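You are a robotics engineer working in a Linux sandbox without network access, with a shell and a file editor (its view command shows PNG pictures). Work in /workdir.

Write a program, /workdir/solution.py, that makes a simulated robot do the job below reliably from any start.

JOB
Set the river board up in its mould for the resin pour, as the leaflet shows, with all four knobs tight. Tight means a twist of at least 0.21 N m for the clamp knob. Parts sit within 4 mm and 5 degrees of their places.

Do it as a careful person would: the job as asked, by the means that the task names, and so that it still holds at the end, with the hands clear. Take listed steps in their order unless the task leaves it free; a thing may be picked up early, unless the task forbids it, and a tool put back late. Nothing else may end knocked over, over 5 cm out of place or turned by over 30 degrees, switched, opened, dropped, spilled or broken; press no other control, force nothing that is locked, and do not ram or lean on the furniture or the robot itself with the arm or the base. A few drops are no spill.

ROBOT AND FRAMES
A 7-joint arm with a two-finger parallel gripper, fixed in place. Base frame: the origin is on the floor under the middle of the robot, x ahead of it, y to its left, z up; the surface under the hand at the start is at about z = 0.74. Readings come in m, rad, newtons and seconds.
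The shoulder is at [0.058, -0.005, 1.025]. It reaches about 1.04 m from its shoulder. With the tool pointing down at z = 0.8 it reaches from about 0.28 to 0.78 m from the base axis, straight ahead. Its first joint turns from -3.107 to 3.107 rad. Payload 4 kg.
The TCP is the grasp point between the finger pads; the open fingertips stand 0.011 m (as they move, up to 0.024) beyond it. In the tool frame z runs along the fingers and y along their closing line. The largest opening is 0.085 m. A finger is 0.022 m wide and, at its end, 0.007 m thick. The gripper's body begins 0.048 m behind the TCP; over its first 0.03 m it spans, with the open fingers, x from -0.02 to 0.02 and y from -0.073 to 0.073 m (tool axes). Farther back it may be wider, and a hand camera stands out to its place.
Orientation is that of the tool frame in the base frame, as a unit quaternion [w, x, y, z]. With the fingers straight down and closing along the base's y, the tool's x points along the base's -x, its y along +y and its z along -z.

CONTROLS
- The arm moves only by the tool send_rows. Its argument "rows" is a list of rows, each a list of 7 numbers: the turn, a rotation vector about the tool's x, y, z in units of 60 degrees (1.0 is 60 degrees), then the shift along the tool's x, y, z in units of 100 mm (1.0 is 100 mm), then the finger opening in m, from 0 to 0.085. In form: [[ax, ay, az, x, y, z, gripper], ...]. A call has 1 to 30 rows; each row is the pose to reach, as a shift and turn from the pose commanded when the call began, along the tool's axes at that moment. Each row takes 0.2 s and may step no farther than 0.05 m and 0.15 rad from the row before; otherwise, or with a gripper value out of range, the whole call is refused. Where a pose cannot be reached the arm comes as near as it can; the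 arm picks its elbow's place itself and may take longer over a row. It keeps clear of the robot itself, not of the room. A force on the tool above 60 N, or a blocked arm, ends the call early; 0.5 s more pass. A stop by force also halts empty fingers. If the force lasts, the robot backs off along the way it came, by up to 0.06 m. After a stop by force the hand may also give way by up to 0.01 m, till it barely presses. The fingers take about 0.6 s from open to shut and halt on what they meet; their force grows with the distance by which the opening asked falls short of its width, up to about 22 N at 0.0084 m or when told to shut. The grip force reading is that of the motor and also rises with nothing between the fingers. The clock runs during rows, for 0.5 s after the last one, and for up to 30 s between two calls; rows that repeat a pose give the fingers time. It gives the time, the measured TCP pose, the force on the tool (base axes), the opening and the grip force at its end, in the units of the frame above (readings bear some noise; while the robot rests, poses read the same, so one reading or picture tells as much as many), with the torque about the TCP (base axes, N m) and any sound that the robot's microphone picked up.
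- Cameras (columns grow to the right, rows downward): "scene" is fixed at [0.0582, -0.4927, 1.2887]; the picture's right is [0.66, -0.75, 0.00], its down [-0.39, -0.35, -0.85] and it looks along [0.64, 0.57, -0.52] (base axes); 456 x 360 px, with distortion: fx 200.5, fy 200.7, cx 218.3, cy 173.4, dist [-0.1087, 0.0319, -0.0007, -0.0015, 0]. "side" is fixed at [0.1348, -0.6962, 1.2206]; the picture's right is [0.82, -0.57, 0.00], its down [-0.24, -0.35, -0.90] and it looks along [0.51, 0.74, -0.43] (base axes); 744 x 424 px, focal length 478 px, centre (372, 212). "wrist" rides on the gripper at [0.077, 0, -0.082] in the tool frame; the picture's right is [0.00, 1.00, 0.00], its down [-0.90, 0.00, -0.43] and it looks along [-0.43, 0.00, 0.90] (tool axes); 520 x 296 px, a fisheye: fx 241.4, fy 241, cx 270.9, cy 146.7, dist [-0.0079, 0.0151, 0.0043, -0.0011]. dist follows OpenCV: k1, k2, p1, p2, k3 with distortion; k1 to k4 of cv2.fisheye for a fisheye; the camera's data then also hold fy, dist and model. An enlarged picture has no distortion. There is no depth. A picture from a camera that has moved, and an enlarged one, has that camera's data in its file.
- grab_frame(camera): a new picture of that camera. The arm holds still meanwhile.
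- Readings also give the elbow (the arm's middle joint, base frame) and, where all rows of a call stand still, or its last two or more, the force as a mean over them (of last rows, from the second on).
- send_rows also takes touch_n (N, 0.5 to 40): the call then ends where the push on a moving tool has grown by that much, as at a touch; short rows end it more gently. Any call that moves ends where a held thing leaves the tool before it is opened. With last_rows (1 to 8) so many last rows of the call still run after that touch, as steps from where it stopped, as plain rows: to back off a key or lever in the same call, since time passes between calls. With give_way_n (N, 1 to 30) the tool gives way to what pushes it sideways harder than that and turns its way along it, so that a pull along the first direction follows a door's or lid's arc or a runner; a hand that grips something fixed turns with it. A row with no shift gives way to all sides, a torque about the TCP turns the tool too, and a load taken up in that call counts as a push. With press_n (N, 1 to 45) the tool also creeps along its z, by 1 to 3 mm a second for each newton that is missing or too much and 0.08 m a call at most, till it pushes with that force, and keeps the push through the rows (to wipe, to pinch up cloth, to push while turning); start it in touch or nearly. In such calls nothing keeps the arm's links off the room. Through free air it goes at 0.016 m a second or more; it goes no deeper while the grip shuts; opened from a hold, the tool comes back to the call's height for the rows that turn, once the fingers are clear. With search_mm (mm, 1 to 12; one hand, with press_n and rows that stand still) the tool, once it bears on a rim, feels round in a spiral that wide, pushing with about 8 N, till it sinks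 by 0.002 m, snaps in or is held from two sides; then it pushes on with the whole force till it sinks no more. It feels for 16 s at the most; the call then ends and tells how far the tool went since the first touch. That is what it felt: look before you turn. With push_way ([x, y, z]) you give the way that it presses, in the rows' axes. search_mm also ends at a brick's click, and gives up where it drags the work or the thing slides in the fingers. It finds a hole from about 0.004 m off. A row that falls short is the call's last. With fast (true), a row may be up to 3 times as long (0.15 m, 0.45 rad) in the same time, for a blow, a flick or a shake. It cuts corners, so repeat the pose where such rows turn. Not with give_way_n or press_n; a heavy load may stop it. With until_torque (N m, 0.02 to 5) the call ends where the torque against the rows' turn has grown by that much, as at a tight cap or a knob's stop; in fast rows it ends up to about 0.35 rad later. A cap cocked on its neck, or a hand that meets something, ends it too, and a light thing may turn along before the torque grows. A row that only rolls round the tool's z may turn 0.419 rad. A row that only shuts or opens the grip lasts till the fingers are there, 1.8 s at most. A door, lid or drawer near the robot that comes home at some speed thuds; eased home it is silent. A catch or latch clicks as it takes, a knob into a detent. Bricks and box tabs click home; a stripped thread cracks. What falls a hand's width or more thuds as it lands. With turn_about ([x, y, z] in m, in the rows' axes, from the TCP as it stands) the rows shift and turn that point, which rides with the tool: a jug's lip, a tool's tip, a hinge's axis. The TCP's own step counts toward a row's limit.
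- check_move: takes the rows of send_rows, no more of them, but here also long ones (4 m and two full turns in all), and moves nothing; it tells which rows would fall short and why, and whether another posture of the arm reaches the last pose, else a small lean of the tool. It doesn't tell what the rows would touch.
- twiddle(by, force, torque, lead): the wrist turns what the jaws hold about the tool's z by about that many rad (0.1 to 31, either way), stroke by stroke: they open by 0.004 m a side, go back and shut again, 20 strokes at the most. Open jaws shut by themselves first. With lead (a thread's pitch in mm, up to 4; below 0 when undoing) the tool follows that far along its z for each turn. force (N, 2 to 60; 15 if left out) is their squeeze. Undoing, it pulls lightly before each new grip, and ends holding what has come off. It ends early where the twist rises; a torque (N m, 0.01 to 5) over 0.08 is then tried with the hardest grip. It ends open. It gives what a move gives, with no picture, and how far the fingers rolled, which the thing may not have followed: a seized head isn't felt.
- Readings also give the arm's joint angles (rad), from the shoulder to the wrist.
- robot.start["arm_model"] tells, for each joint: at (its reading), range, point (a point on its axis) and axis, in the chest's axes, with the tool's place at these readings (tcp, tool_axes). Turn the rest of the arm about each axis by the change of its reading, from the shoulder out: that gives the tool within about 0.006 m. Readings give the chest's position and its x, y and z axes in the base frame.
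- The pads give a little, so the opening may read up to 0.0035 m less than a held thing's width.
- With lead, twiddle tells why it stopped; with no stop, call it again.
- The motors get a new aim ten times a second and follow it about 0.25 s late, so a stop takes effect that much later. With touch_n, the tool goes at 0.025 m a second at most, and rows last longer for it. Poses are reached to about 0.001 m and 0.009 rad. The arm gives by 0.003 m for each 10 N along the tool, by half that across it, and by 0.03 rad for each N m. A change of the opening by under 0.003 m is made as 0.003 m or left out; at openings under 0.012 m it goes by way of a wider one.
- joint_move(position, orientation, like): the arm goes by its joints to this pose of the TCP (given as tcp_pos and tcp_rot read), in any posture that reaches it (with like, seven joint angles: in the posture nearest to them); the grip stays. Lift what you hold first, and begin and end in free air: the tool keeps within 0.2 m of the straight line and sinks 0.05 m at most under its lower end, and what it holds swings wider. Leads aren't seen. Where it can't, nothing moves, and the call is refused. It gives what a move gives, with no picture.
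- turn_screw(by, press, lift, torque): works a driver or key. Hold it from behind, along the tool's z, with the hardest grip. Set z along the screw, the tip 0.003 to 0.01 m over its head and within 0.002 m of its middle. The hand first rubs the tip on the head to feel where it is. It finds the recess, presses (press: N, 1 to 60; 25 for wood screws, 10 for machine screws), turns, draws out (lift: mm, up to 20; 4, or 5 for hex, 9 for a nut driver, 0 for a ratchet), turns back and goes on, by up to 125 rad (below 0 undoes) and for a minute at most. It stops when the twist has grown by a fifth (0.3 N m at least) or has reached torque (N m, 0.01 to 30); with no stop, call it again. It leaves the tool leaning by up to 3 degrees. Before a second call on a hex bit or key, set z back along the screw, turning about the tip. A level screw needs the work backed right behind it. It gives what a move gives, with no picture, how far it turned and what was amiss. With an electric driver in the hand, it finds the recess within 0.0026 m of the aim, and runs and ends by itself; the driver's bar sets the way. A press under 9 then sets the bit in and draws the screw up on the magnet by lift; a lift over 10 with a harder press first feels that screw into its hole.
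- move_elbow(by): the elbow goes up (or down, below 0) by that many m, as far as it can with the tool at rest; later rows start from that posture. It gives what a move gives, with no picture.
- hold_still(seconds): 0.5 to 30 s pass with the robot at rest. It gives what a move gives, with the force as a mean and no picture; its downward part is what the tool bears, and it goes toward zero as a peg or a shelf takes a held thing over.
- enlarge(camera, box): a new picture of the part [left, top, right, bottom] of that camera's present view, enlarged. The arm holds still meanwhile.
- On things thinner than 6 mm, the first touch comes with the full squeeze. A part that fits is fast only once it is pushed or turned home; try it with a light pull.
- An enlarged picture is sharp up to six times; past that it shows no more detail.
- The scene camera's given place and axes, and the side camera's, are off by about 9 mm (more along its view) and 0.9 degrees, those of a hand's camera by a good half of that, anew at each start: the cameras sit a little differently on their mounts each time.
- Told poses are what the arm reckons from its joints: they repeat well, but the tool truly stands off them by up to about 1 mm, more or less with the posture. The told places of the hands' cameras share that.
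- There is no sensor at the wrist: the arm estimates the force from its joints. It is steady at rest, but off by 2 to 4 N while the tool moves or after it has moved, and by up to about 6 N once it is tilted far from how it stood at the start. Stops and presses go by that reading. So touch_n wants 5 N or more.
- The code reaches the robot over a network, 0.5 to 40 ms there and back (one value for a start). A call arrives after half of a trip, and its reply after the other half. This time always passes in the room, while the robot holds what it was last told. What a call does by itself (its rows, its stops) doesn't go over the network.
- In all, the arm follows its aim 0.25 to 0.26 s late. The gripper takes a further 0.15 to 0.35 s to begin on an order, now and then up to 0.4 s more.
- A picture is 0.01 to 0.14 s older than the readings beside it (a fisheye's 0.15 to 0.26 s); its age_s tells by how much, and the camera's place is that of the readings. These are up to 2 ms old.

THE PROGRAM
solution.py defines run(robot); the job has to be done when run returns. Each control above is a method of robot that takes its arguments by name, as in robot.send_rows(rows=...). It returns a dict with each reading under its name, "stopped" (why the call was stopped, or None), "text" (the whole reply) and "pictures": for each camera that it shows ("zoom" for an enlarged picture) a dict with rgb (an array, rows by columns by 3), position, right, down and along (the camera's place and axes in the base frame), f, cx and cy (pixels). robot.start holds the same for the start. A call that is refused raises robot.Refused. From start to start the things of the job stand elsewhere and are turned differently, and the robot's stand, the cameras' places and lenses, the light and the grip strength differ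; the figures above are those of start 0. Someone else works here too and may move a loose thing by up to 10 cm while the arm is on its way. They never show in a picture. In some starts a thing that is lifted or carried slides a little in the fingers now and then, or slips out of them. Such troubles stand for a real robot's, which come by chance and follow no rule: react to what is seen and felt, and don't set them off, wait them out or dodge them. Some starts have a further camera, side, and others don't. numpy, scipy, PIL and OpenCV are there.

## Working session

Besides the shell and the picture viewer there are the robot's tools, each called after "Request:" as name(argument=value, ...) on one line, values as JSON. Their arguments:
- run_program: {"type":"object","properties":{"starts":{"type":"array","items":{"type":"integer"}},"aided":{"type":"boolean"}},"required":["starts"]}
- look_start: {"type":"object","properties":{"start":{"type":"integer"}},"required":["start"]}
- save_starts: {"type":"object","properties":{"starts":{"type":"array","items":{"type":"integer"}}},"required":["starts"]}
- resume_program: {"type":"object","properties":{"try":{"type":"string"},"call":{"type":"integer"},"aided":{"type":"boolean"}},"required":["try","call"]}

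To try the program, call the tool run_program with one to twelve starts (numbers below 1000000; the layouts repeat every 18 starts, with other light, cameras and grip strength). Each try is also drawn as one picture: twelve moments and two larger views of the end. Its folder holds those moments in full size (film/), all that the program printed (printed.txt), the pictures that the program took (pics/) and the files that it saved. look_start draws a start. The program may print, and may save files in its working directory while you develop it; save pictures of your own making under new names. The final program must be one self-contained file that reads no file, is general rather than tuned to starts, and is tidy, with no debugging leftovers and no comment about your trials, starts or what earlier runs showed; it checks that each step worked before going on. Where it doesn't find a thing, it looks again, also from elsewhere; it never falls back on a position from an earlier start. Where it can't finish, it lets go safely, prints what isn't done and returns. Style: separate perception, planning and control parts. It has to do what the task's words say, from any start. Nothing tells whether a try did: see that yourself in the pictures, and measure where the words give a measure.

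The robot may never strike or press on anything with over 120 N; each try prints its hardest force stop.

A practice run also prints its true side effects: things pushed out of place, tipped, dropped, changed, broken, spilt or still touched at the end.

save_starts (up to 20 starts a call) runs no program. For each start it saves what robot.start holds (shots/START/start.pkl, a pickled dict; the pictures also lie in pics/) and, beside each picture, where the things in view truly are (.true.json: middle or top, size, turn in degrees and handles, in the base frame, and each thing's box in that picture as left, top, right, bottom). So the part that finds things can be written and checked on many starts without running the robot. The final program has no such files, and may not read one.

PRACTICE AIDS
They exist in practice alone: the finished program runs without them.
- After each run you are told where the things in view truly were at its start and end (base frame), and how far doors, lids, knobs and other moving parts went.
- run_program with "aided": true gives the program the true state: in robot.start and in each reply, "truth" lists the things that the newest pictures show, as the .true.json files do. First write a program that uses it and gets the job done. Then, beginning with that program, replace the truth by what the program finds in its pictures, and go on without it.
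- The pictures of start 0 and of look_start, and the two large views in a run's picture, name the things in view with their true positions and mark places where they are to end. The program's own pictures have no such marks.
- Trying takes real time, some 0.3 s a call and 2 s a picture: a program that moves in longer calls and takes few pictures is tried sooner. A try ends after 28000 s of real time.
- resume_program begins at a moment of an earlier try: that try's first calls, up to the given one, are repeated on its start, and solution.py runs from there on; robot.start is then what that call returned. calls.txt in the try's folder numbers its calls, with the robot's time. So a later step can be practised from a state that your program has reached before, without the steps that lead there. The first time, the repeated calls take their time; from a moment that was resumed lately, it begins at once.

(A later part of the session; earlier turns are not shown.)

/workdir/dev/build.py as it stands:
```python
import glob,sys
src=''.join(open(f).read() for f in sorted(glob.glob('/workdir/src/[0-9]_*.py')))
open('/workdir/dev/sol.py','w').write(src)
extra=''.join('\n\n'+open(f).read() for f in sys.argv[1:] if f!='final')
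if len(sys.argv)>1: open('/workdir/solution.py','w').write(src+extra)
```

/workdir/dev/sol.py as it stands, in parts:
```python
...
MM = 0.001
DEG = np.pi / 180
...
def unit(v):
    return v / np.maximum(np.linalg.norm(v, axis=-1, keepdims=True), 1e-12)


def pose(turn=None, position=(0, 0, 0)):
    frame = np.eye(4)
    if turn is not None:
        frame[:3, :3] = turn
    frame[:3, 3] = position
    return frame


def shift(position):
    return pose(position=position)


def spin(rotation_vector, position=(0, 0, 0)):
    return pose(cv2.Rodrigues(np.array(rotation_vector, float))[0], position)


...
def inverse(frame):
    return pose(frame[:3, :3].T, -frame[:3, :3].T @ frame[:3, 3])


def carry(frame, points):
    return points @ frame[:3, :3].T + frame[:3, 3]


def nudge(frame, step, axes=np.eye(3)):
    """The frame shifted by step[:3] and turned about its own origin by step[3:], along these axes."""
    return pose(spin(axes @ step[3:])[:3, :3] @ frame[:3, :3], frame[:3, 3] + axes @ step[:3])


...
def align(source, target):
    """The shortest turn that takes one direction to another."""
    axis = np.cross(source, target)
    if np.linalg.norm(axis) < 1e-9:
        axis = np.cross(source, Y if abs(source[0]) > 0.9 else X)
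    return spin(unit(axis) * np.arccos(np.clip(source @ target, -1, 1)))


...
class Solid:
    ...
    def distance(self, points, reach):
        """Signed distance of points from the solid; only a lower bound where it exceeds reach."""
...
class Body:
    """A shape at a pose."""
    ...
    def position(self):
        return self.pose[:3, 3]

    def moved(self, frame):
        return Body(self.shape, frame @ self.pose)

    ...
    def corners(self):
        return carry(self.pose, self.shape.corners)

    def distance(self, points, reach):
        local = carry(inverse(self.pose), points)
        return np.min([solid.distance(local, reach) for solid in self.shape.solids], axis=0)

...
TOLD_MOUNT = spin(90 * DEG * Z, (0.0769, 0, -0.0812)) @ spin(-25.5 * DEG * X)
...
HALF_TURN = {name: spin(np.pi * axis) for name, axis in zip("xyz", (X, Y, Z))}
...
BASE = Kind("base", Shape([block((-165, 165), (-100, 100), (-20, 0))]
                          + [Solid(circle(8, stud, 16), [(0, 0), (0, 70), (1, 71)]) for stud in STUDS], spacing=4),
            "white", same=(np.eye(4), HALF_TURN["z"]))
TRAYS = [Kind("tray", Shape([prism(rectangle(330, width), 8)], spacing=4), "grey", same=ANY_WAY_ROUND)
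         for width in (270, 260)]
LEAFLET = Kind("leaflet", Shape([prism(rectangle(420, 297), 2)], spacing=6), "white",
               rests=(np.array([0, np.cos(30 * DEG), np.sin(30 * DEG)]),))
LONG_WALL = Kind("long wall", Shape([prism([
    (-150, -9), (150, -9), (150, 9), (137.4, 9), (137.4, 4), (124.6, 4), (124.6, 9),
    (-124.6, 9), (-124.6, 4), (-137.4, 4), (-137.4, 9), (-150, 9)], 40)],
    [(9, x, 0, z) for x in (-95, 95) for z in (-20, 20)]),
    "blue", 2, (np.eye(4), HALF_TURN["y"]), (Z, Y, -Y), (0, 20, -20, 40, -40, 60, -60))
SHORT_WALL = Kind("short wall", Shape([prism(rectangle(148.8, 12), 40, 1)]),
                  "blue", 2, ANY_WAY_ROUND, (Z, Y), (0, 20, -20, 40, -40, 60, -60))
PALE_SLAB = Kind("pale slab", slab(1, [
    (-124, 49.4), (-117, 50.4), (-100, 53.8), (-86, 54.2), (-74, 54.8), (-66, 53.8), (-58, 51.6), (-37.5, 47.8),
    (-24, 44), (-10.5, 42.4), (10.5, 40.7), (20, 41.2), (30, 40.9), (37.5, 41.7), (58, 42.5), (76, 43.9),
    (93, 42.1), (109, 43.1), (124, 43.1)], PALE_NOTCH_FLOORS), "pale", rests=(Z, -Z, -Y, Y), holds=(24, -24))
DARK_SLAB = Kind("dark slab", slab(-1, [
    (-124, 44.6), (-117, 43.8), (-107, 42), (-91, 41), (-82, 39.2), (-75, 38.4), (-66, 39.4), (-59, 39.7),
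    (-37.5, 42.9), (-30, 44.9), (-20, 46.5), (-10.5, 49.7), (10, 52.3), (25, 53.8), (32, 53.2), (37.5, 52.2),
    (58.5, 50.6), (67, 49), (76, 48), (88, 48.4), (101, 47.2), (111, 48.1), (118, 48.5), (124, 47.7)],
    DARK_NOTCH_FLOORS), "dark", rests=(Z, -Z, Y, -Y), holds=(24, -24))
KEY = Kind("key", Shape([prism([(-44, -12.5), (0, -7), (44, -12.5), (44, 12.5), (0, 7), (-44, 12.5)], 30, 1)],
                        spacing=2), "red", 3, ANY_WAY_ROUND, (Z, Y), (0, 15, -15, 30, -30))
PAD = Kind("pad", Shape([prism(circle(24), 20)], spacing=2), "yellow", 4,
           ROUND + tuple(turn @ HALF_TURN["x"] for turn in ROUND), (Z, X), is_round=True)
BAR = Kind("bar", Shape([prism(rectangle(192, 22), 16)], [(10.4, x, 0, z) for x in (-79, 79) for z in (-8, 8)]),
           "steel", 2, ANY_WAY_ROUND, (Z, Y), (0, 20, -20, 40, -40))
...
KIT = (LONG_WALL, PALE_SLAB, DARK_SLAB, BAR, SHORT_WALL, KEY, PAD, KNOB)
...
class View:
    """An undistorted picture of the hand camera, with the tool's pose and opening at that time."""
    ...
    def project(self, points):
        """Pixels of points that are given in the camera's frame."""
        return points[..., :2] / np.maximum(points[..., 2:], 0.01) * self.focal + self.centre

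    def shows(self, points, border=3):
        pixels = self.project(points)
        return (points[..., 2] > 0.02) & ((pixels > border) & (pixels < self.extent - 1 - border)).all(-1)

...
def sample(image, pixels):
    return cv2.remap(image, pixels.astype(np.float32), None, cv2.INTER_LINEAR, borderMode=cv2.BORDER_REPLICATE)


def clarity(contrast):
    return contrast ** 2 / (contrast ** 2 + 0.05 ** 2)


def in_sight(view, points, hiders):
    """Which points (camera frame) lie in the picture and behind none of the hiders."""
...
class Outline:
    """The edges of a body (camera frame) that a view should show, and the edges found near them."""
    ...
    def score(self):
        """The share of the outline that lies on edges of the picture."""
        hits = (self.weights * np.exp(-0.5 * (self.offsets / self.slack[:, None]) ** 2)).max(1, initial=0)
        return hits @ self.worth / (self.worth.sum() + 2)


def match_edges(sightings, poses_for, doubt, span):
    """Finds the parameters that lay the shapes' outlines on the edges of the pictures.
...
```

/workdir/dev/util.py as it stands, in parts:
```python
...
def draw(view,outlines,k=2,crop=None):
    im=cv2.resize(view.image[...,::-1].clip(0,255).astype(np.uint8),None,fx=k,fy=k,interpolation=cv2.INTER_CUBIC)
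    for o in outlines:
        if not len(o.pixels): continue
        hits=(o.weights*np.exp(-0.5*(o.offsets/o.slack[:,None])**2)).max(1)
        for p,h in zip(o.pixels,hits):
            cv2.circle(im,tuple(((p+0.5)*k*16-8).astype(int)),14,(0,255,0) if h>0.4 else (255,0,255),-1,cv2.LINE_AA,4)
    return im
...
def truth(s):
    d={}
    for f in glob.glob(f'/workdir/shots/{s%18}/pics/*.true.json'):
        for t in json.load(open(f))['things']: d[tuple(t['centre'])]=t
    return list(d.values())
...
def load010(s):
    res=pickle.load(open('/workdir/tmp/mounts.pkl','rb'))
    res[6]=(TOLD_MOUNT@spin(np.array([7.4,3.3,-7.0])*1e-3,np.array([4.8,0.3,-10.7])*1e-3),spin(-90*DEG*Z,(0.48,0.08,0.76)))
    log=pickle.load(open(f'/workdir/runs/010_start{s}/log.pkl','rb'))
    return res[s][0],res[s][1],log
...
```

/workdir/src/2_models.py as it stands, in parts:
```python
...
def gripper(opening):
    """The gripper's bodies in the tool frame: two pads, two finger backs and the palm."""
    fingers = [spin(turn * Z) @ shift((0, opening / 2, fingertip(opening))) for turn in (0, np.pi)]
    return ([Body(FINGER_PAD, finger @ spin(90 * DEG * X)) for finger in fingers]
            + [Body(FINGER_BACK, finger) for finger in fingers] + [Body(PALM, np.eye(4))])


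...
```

View /workdir/tmp/m.png

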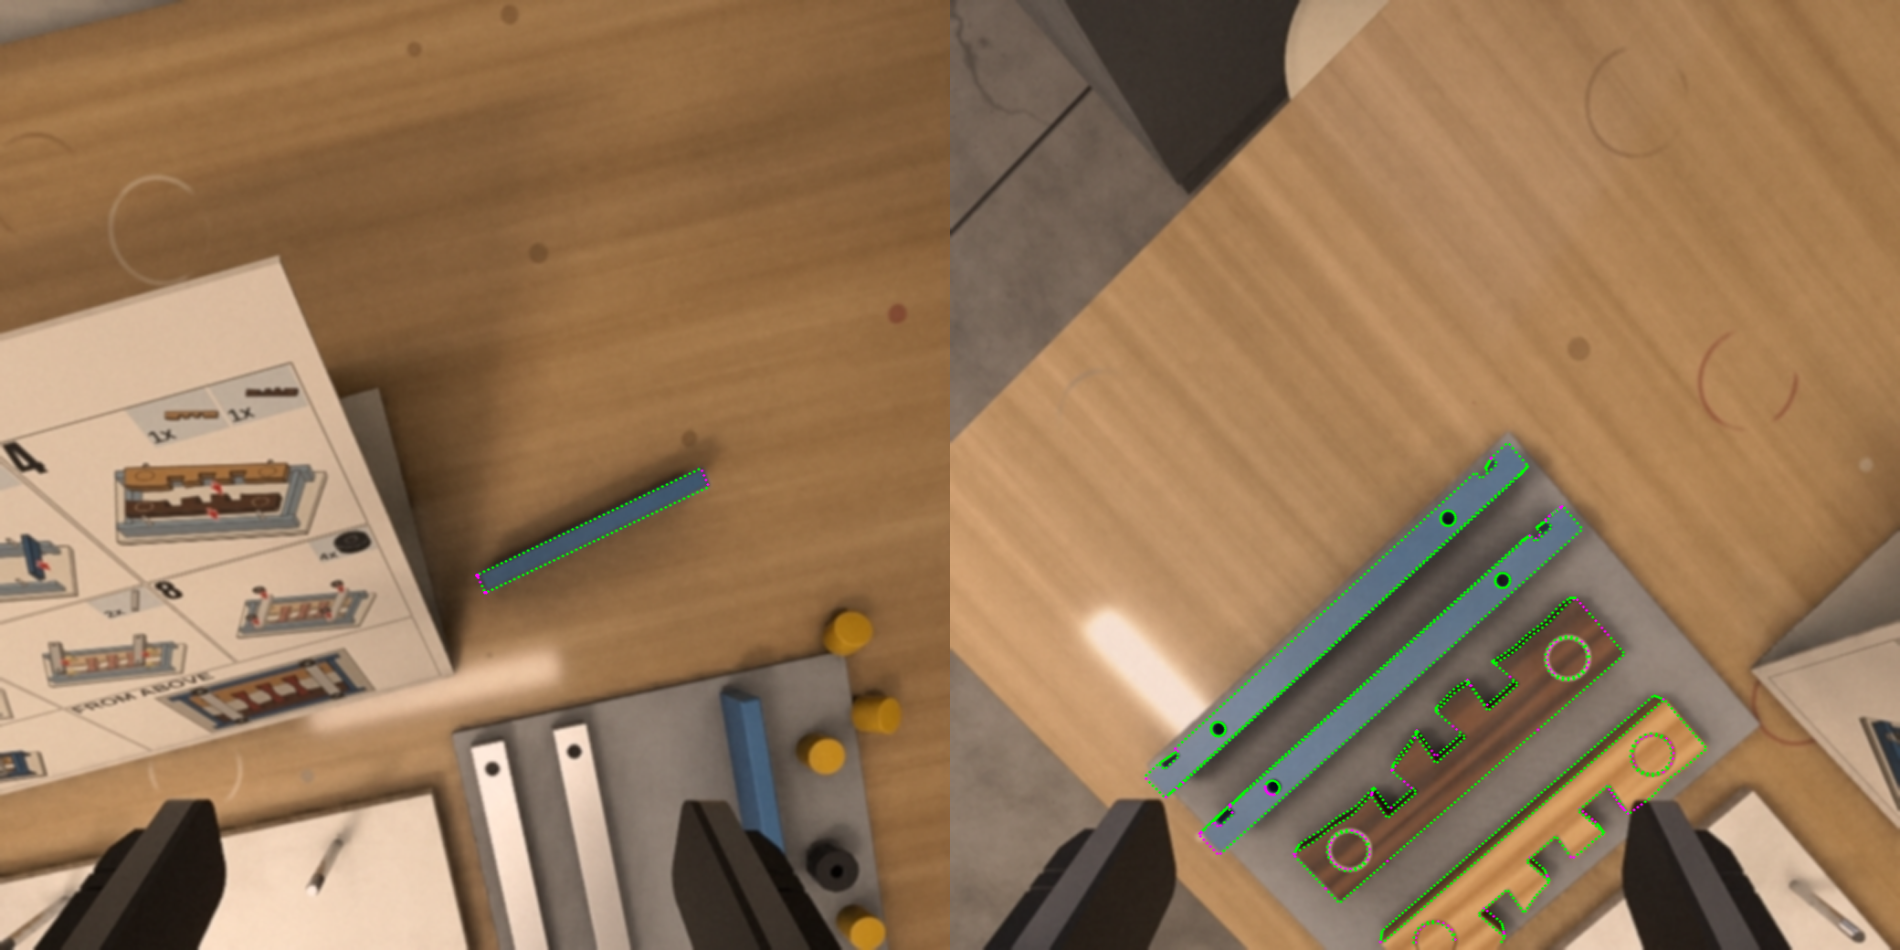

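```bash
cd /workdir && cat > src/4_sight.py <<'E'


# The middle and the spread of log(red / green), log(blue / green) and log(brightness).
COLOURS = {
    "white": ((0.04, -0.05, 5.45), (0.10, 0.10, 0.30)),
    "grey": ((0.03, -0.03, 4.85), (0.10, 0.10, 0.35)),
    "steel": ((0.03, -0.03, 5.20), (0.10, 0.10, 0.60)),
    "black": ((0.03, -0.03, 3.90), (0.12, 0.12, 0.55)),
    "blue": ((-0.32, 0.27, 4.60), (0.19, 0.16, 0.80)),
    "dark": ((0.24, -0.18, 4.40), (0.12, 0.09, 0.45)),
    "pale": ((0.23, -0.38, 5.10), (0.11, 0.12, 0.45)),
    "red": ((0.60, -0.15, 4.50), (0.21, 0.14, 0.70)),
    "yellow": ((0.26, -1.05, 4.90), (0.15, 0.32, 0.60)),
}


def likeness(rgb, colour):
    """How well pixels match a colour, from 0 to 1."""
    logs = np.log(np.maximum(rgb, 0) + 8)
    features = np.stack([logs[..., 0] - logs[..., 1], logs[..., 2] - logs[..., 1], np.log(rgb.mean(-1) + 8)], -1)
    middle, width = np.array(COLOURS[colour], np.float32)
    return 1 / (1 + ((((features - middle) / width) ** 2).sum(-1) / 2) ** 2)


@dataclass(eq=False)
class Thing(Body):
    """A body of some kind, with the quality (0 to 1) of the match that gave its pose."""
    kind: Kind
    quality: float = 0

    def overlaps(self, other, depth=4 * MM):
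        if np.linalg.norm(self.position - other.position) > self.shape.radius + other.shape.radius:
            return False
        middles = carry(self.pose, self.shape.face_points - depth * self.shape.face_normals)
        return (other.distance(middles, 0) < 0).mean() > 0.1


def resting(kind, up, support):
    """The pose at x = y = 0 of a thing that lies on a level support with that direction up."""
    frame = align(up, Z)
    frame[2, 3] = support - carry(frame, kind.shape.corners)[:, 2].min()
    return frame


class Plan:
    """How a resting thing looks from straight above, at the height that holds most of its outline."""

    def __init__(self, kind, up):
        shape, frame = kind.shape, resting(kind, up, 0)
        facing = shape.edge_faces @ up > 0.02
        drawn = (facing[:, 0] != facing[:, 1]) | (shape.is_mark & facing[:, 0])
        points, ways = carry(frame, shape.edge_points[drawn]), shape.edge_ways[drawn] @ frame[:3, :3].T
        heights = np.sort(points[:, 2])
        crowd = (np.abs(heights - heights[:, None]) < 4 * MM).sum(1)
        self.level = heights[np.argmax(crowd > 0.9 * crowd.max())]
        near = (np.abs(points[:, 2] - self.level) < 16 * MM) & (np.abs(ways[:, 2]) < 0.7)
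        self.edges = points[near] @ (1, 1j, 0)
        self.slants = np.exp(2j * np.angle(ways[near] @ (1, 1j, 0)))
        faces = carry(frame, shape.face_points[shape.face_normals @ up > 0.3])
        self.inside = faces[np.abs(faces[:, 2] - self.level) < 16 * MM] @ (1, 1j, 0)
        around = np.concatenate([self.edges + side * 6 * MM * np.sqrt(-self.slants) for side in (1, -1)])
        self.outside = around[np.abs(around[:, None] - faces @ (1, 1j, 0)).min(1) > 5.5 * MM]
        self.cell = max(2 * MM, shape.radius / 55)
        repeats = any(np.allclose(turn[:3, :3] @ up, up) and np.trace(turn) < 0.01 for turn in kind.same)
        span = np.pi if repeats or kind is LONG_WALL else 2 * np.pi
        count = 1 if kind.is_round and abs(up[2]) > 0.9 else int(span * shape.radius / (2 * self.cell)) + 1
        self.yaws = np.arange(count) * span / count

    def spectra(self, yaw, size):
        """The Fourier transforms of its edge and colour masks when it is turned by yaw."""
        masks = np.zeros((3, *size), np.float32)
        slants = self.slants * np.exp(2j * yaw) / len(self.edges)
        for layer, points, values in ((0, self.edges, slants.real), (1, self.edges, slants.imag),
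                                      (2, self.inside, 0.8 / len(self.inside)),
                                      (2, self.outside, -0.3 / len(self.outside))):
            cells = -points * np.exp(1j * yaw) / self.cell
            np.add.at(masks[layer], (np.round(cells.real).astype(int), np.round(cells.imag).astype(int)), values)
        return fft.rfft2(masks)


class Sight:
    """Finds things in views and measures their poses in the robot's base frame."""

    def __init__(self, table):
        self.mount = TOLD_MOUNT
        self.table = table
        self.plans = {}

    def camera(self, view):
        return view.tool @ self.mount

    def sighting(self, view, body, others):
        """The view, the body's shape, and what may hide the body, in the camera's frame."""
        back, eye = inverse(self.camera(view)), self.camera(view)[:3, 3]
        way, length = unit(body.position - eye), np.linalg.norm(body.position - eye)
        hiders = [part.moved(inverse(self.mount)) for part in gripper(view.opening)]
        for other in others:
            nearest = eye + way * np.clip((other.position - eye) @ way, 0, length)
            if other is not body and np.linalg.norm(other.position - nearest) < other.shape.radius + body.shape.radius:
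                hiders.append(other.moved(back))
        return view, body.shape, hiders

    def outline(self, view, body, others):
        return Outline(view, body.moved(inverse(self.camera(view))), self.sighting(view, body, others)[2], 2)

    def best_views(self, body, views, others, count=1):
        """The views that show the body best."""
        worth = [self.outline(view, body, others).share ** 2 / np.linalg.norm(body.position - self.camera(view)[:3, 3])
                 for view in views]
        return [views[i] for i in np.argsort(worth)[::-1][:count] if worth[i] > 0]

    def colour_match(self, view, thing, hiders):
        shape, body = thing.shape, thing.moved(inverse(self.camera(view)))
        rays = unit(inverse(body.pose)[:3, 3] - shape.face_points)
        points = carry(body.pose, shape.face_points[(rays * shape.face_normals).sum(1) > 0.3])
        points = points[::len(points) // 150 + 1]
        points = points[in_sight(view, points, hiders)]
        if not len(points):
            return 0
        return likeness(sample(view.image, view.project(points)[None])[0], thing.kind.colour).mean()

    def refine(self, kind, guess, views, others, doubt, axes=np.eye(3)):
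        """Fits a thing to the views. doubt: how far off the guess may be, along and about the axes."""
        body = Body(kind.shape, guess)
        sightings = [self.sighting(view, body, others) for view in views]
        backs = [inverse(self.camera(view)) for view in views]
        scale = max(view.focal / np.linalg.norm(carry(back, body.position)) for view, back in zip(views, backs))
        span = np.clip(2 * scale * np.hypot(max(doubt[:3]), 0.5 * max(doubt[3:]) * kind.shape.radius), 3, 40)
        step, outlines = match_edges(sightings, lambda x: [back @ nudge(guess, x, axes) for back in backs], doubt, span)
        thing = Thing(kind.shape, nudge(guess, step, axes), kind)
        shares = np.array([outline.share for outline in outlines])
        edges = shares @ [outline.score() for outline in outlines] / max(shares.sum(), 0.25)
        colour = self.colour_match(views[shares.argmax()], thing, sightings[shares.argmax()][2])
        thing.quality = edges * min(1, 0.3 + 1.4 * colour)
        return thing

    def settle(self, kind, guess, views, others, off=4 * MM, thorough=False):
        """Fits a thing that lies about near the guess. It counts as level unless a tilt fits clearly better."""
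        up = max(kind.rests + (X, -X), key=lambda rest: guess[2, :3] @ rest) if kind in KIT else kind.rests[0]
        if kind.is_round and abs(guess[2, 2]) < 0.7:
            up = unit(guess[2, :3] * (1, 1, 0))
        level = pose(align(guess[:3, :3] @ up, Z)[:3, :3] @ guess[:3, :3], guess[:3, 3])
        swing = 0.2 if kind.is_round else 1.5 * off / kind.shape.radius
        lookalikes = [level] + [level @ turn for turn in HALF_TURN.values() if kind is LONG_WALL and turn[1, 1] < 0]
        best = max((self.refine(kind, start, views, others, (off, off, 4 * MM, 0.002, 0.002, swing))
                    for start in lookalikes), key=lambda thing: thing.quality)
        if kind not in KIT:
            return best
        starts = [best.pose, guess]
        if kind.is_round and (thorough or best.quality < 0.6):
            starts += [pose(spin(tilt * DEG * (spin(way * DEG * Z)[:3, 0]))[:3, :3], best.position)
                       for tilt, step in ((25, 60), (55, 45), (90, 30), (120, 60)) for way in range(0, 360, step)]
        elif thorough or best.quality < 0.6:
            starts += [best.pose @ spin(roll * DEG * X) for roll in (-25, -12, 12, 25)]
            starts += [nudge(best.pose, (0, 0, 0.01, 0, 0, 0)) @ spin(side * 0.015 / kind.shape.radius * Y)
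                       for side in (-1, 1)]
        pitch = 0.2 if kind.is_round else 5 * MM / kind.shape.radius
        tilted = max((self.refine(kind, start, views, others, (off, off, off, 0.15, pitch, pitch), start[:3, :3])
                      for start in starts), key=lambda thing: thing.quality)
        return tilted if tilted.quality > best.quality + 0.06 else best

    def ground_map(self, views, grid, colour):
        """Edge directions and the likeness of a colour at the points of a level grid."""
        total, weight = np.zeros((3, *grid.shape[:2]), np.float32), np.full(grid.shape[:2], 1e-9, np.float32)
        for view in views:
            points = carry(inverse(self.camera(view)), grid).astype(np.float32)
            pixels = view.project(points)
            fingers = np.zeros(view.image.shape[:2], np.float32)
            for part in gripper(view.opening):
                hull = cv2.convexHull(view.project(carry(inverse(self.mount), part.corners())).astype(np.int32))
                cv2.fillConvexPoly(fingers, hull, 1)
            seen = ndimage.binary_erosion(view.shows(points) & (sample(fingers, pixels) == 0), iterations=2)
            image = sample(view.image, pixels)
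            dy, dx = (cv2.Scharr(image, cv2.CV_32F, *order) / 32 for order in ((1, 0), (0, 1)))
            across = np.stack([(dy ** 2 - dx ** 2).sum(2), -2 * (dx * dy).sum(2)])
            power = np.hypot(*across) + 1e-6
            strength = clarity(np.sqrt(power) / (cv2.blur(image.mean(2), (3, 3)) + 20) / 2)
            trust = seen / (points ** 2).sum(2) ** 2
            total += trust * np.concatenate([across / power * strength, likeness(image, colour)[None]])
            weight += trust
        return total / weight

    def candidates(self, kind, up, views, area, support, count):
        """The poses within an area (low and high corner) where the thing's plan matches best."""
        plan = self.plans.get((kind, tuple(up))) or self.plans.setdefault((kind, tuple(up)), Plan(kind, up))
        low = np.array(area[0]) - kind.shape.radius
        size = [fft.next_fast_len(int(n), True) for n in (np.array(area[1]) + kind.shape.radius - low) / plan.cell]
        xs, ys = (start + np.arange(n) * plan.cell for start, n in zip(low, size))
        grid = np.stack(np.broadcast_arrays(xs[:, None], ys, support + plan.level), -1)
        ground = fft.rfft2(self.ground_map(views, grid, kind.colour).astype(np.float32))
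        best, yaws = np.zeros(size), np.zeros(size)
        for yaw in plan.yaws:
            match = fft.irfft2((ground * plan.spectra(yaw, size)).sum(0), size)
            yaws[match > best] = yaw
            best = np.maximum(best, match)
        peaks = np.argwhere((best == ndimage.maximum_filter(best, 9)) & (best > 0.45))
        return [shift((xs[i], ys[j], 0)) @ spin(yaws[i, j] * Z) @ resting(kind, up, support)
                for i, j in sorted(peaks, key=lambda peak: -best[tuple(peak)])[:count]]

    def search(self, kind, views, area, others, count, supports=(4 * MM,)):
        """Up to count things of a kind, apart from the others, best first."""
        found, chosen = [], []
        for support, up in itertools.product(supports, kind.rests):
            for guess in self.candidates(kind, up, views, area, self.table + support, 2 * kind.count + 3):
                body = Thing(kind.shape, guess, kind)
                known = others + [thing for thing in found if thing.quality > GOOD]
                seeing = self.best_views(body, views, others, 1 if kind in KIT else 2)
                if seeing and not any(body.overlaps(other) for other in known):
                    found.append(self.settle(kind, guess, seeing, others))
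            chosen = []
            for thing in sorted(found, key=lambda thing: -thing.quality):
                if thing.quality > PLAUSIBLE and not any(thing.overlaps(other) for other in others + chosen):
                    chosen.append(thing)
            if sum(thing.quality > GOOD for thing in chosen) >= count:
                break
        return chosen[:count]


PLAUSIBLE, GOOD = 0.4, 0.65
E
cat > dev/t6.py <<'E'
from util import *
names={'long mould wall':LONG_WALL,'short mould wall':SHORT_WALL,'pale wood slab':PALE_SLAB,'dark wood slab':DARK_SLAB,'bow-tie key':KEY,'pressure pad':PAD,'hold-down bar':BAR,'mould base':BASE}
ims=[]
for s in map(int,sys.argv[1:]):
    M,B,log=load010(s); V=[View(l['pic'],l['width']) for l in log if l['tag']=='s']
    S=Sight(0.74); S.mount=M; things=[]; line=''
    for k in (BASE,LEAFLET,*TRAYS,*KIT):
        t0=time.time()
        F=S.search(k,V,((0.15,-0.55),(0.95,0.85)),things,k.count,(4*MM,) if k in KIT else (0,)); things+=F
        line+=f'\n {k.name} {time.time()-t0:.1f}s'
        for f in F:
            tr=[t for t in truth(s) if names[t['name']] is k]
            tilt=np.degrees(np.arccos(abs(f.pose[2,2])))
            if tr:
                t=min(tr,key=lambda t:np.linalg.norm(f.position[:2]-t['centre'][:2])); e=np.linalg.norm(f.position-t['centre'])*1000 if k is not BASE else 0
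                line+=f' [{f.quality:.2f} e{e:.0f} t{tilt:.0f}/{min(t["tilt"],180-t["tilt"]):.0f}]'
            else: line+=f' [{f.quality:.2f} {f.position.round(3)} t{tilt:.0f}]'
    print(s,line)
    for v in (V[1],V[2],V[3],V[6]): ims.append(draw(v,[S.outline(v,t,things) for t in things]))
grid(ims[:4],2,size=900)
E
python dev/t6.py 6 1
```

```text
6 
 base 1.2s [0.67 e0 t0/0]
 leaflet 1.4s
 tray 1.3s [0.56 [ 0.451 -0.239  0.741] t0]
 tray 0.9s [0.53 [0.451 0.374 0.741] t0]
 long wall 4.3s [0.88 e1 t2/0] [0.85 e1 t2/0]
 pale slab 4.0s [0.82 e6 t0/0]
 dark slab 3.4s [0.77 e6 t0/0]
 bar 5.5s [0.65 e3 t56/0] [0.63 e2 t0/0]
 short wall 1.2s [0.87 e3 t0/0] [0.87 e7 t0/0]
 key 4.5s [0.73 e2 t46/6] [0.68 e5 t13/0] [0.65 e2 t0/0]
 pad 7.2s [0.77 e2 t20/27] [0.70 e9 t20/26]
 knob 17.9s [0.80 [ 0.416 -0.3    0.756] t0] [0.77 [ 0.475 -0.339  0.757] t0] [0.58 [0.235 0.244 0.762] t72] [0.55 [ 0.344 -0.386  0.747] t52]
1 
 base 0.9s [0.70 e0 t0/0]
 leaflet 0.8s [0.92 [0.863 0.101 0.878] t60]
 tray 0.9s [0.54 [ 0.556 -0.288  0.742] t0]
 tray 0.8s [0.44 [0.576 0.347 0.74 ] t0]
 long wall 3.7s [0.80 e2 t7/0] [0.77 e1 t0/0]
 pale slab 4.8s [0.66 e7 t7/0]
 dark slab 3.4s [0.72 e5 t0/0]
 bar 2.4s [0.85 e2 t4/0] [0.82 e3 t12/0]
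 short wall 3.0s [0.80 e2 t0/0]
 key 3.8s [0.65 e1 t34/90] [0.64 e1 t7/0] [0.55 e2 t0/0]
 pad 4.3s [0.72 e9 t0/0] [0.67 e18 t90/89] [0.55 e14 t90/89]
 knob 16.7s [0.77 [ 0.461 -0.342  0.758] t0] [0.66 [ 0.538 -0.453  0.746] t88] [0.53 [0.358 0.02  0.765] t66] [0.52 [ 0.344 -0.006  0.765] t73]
```

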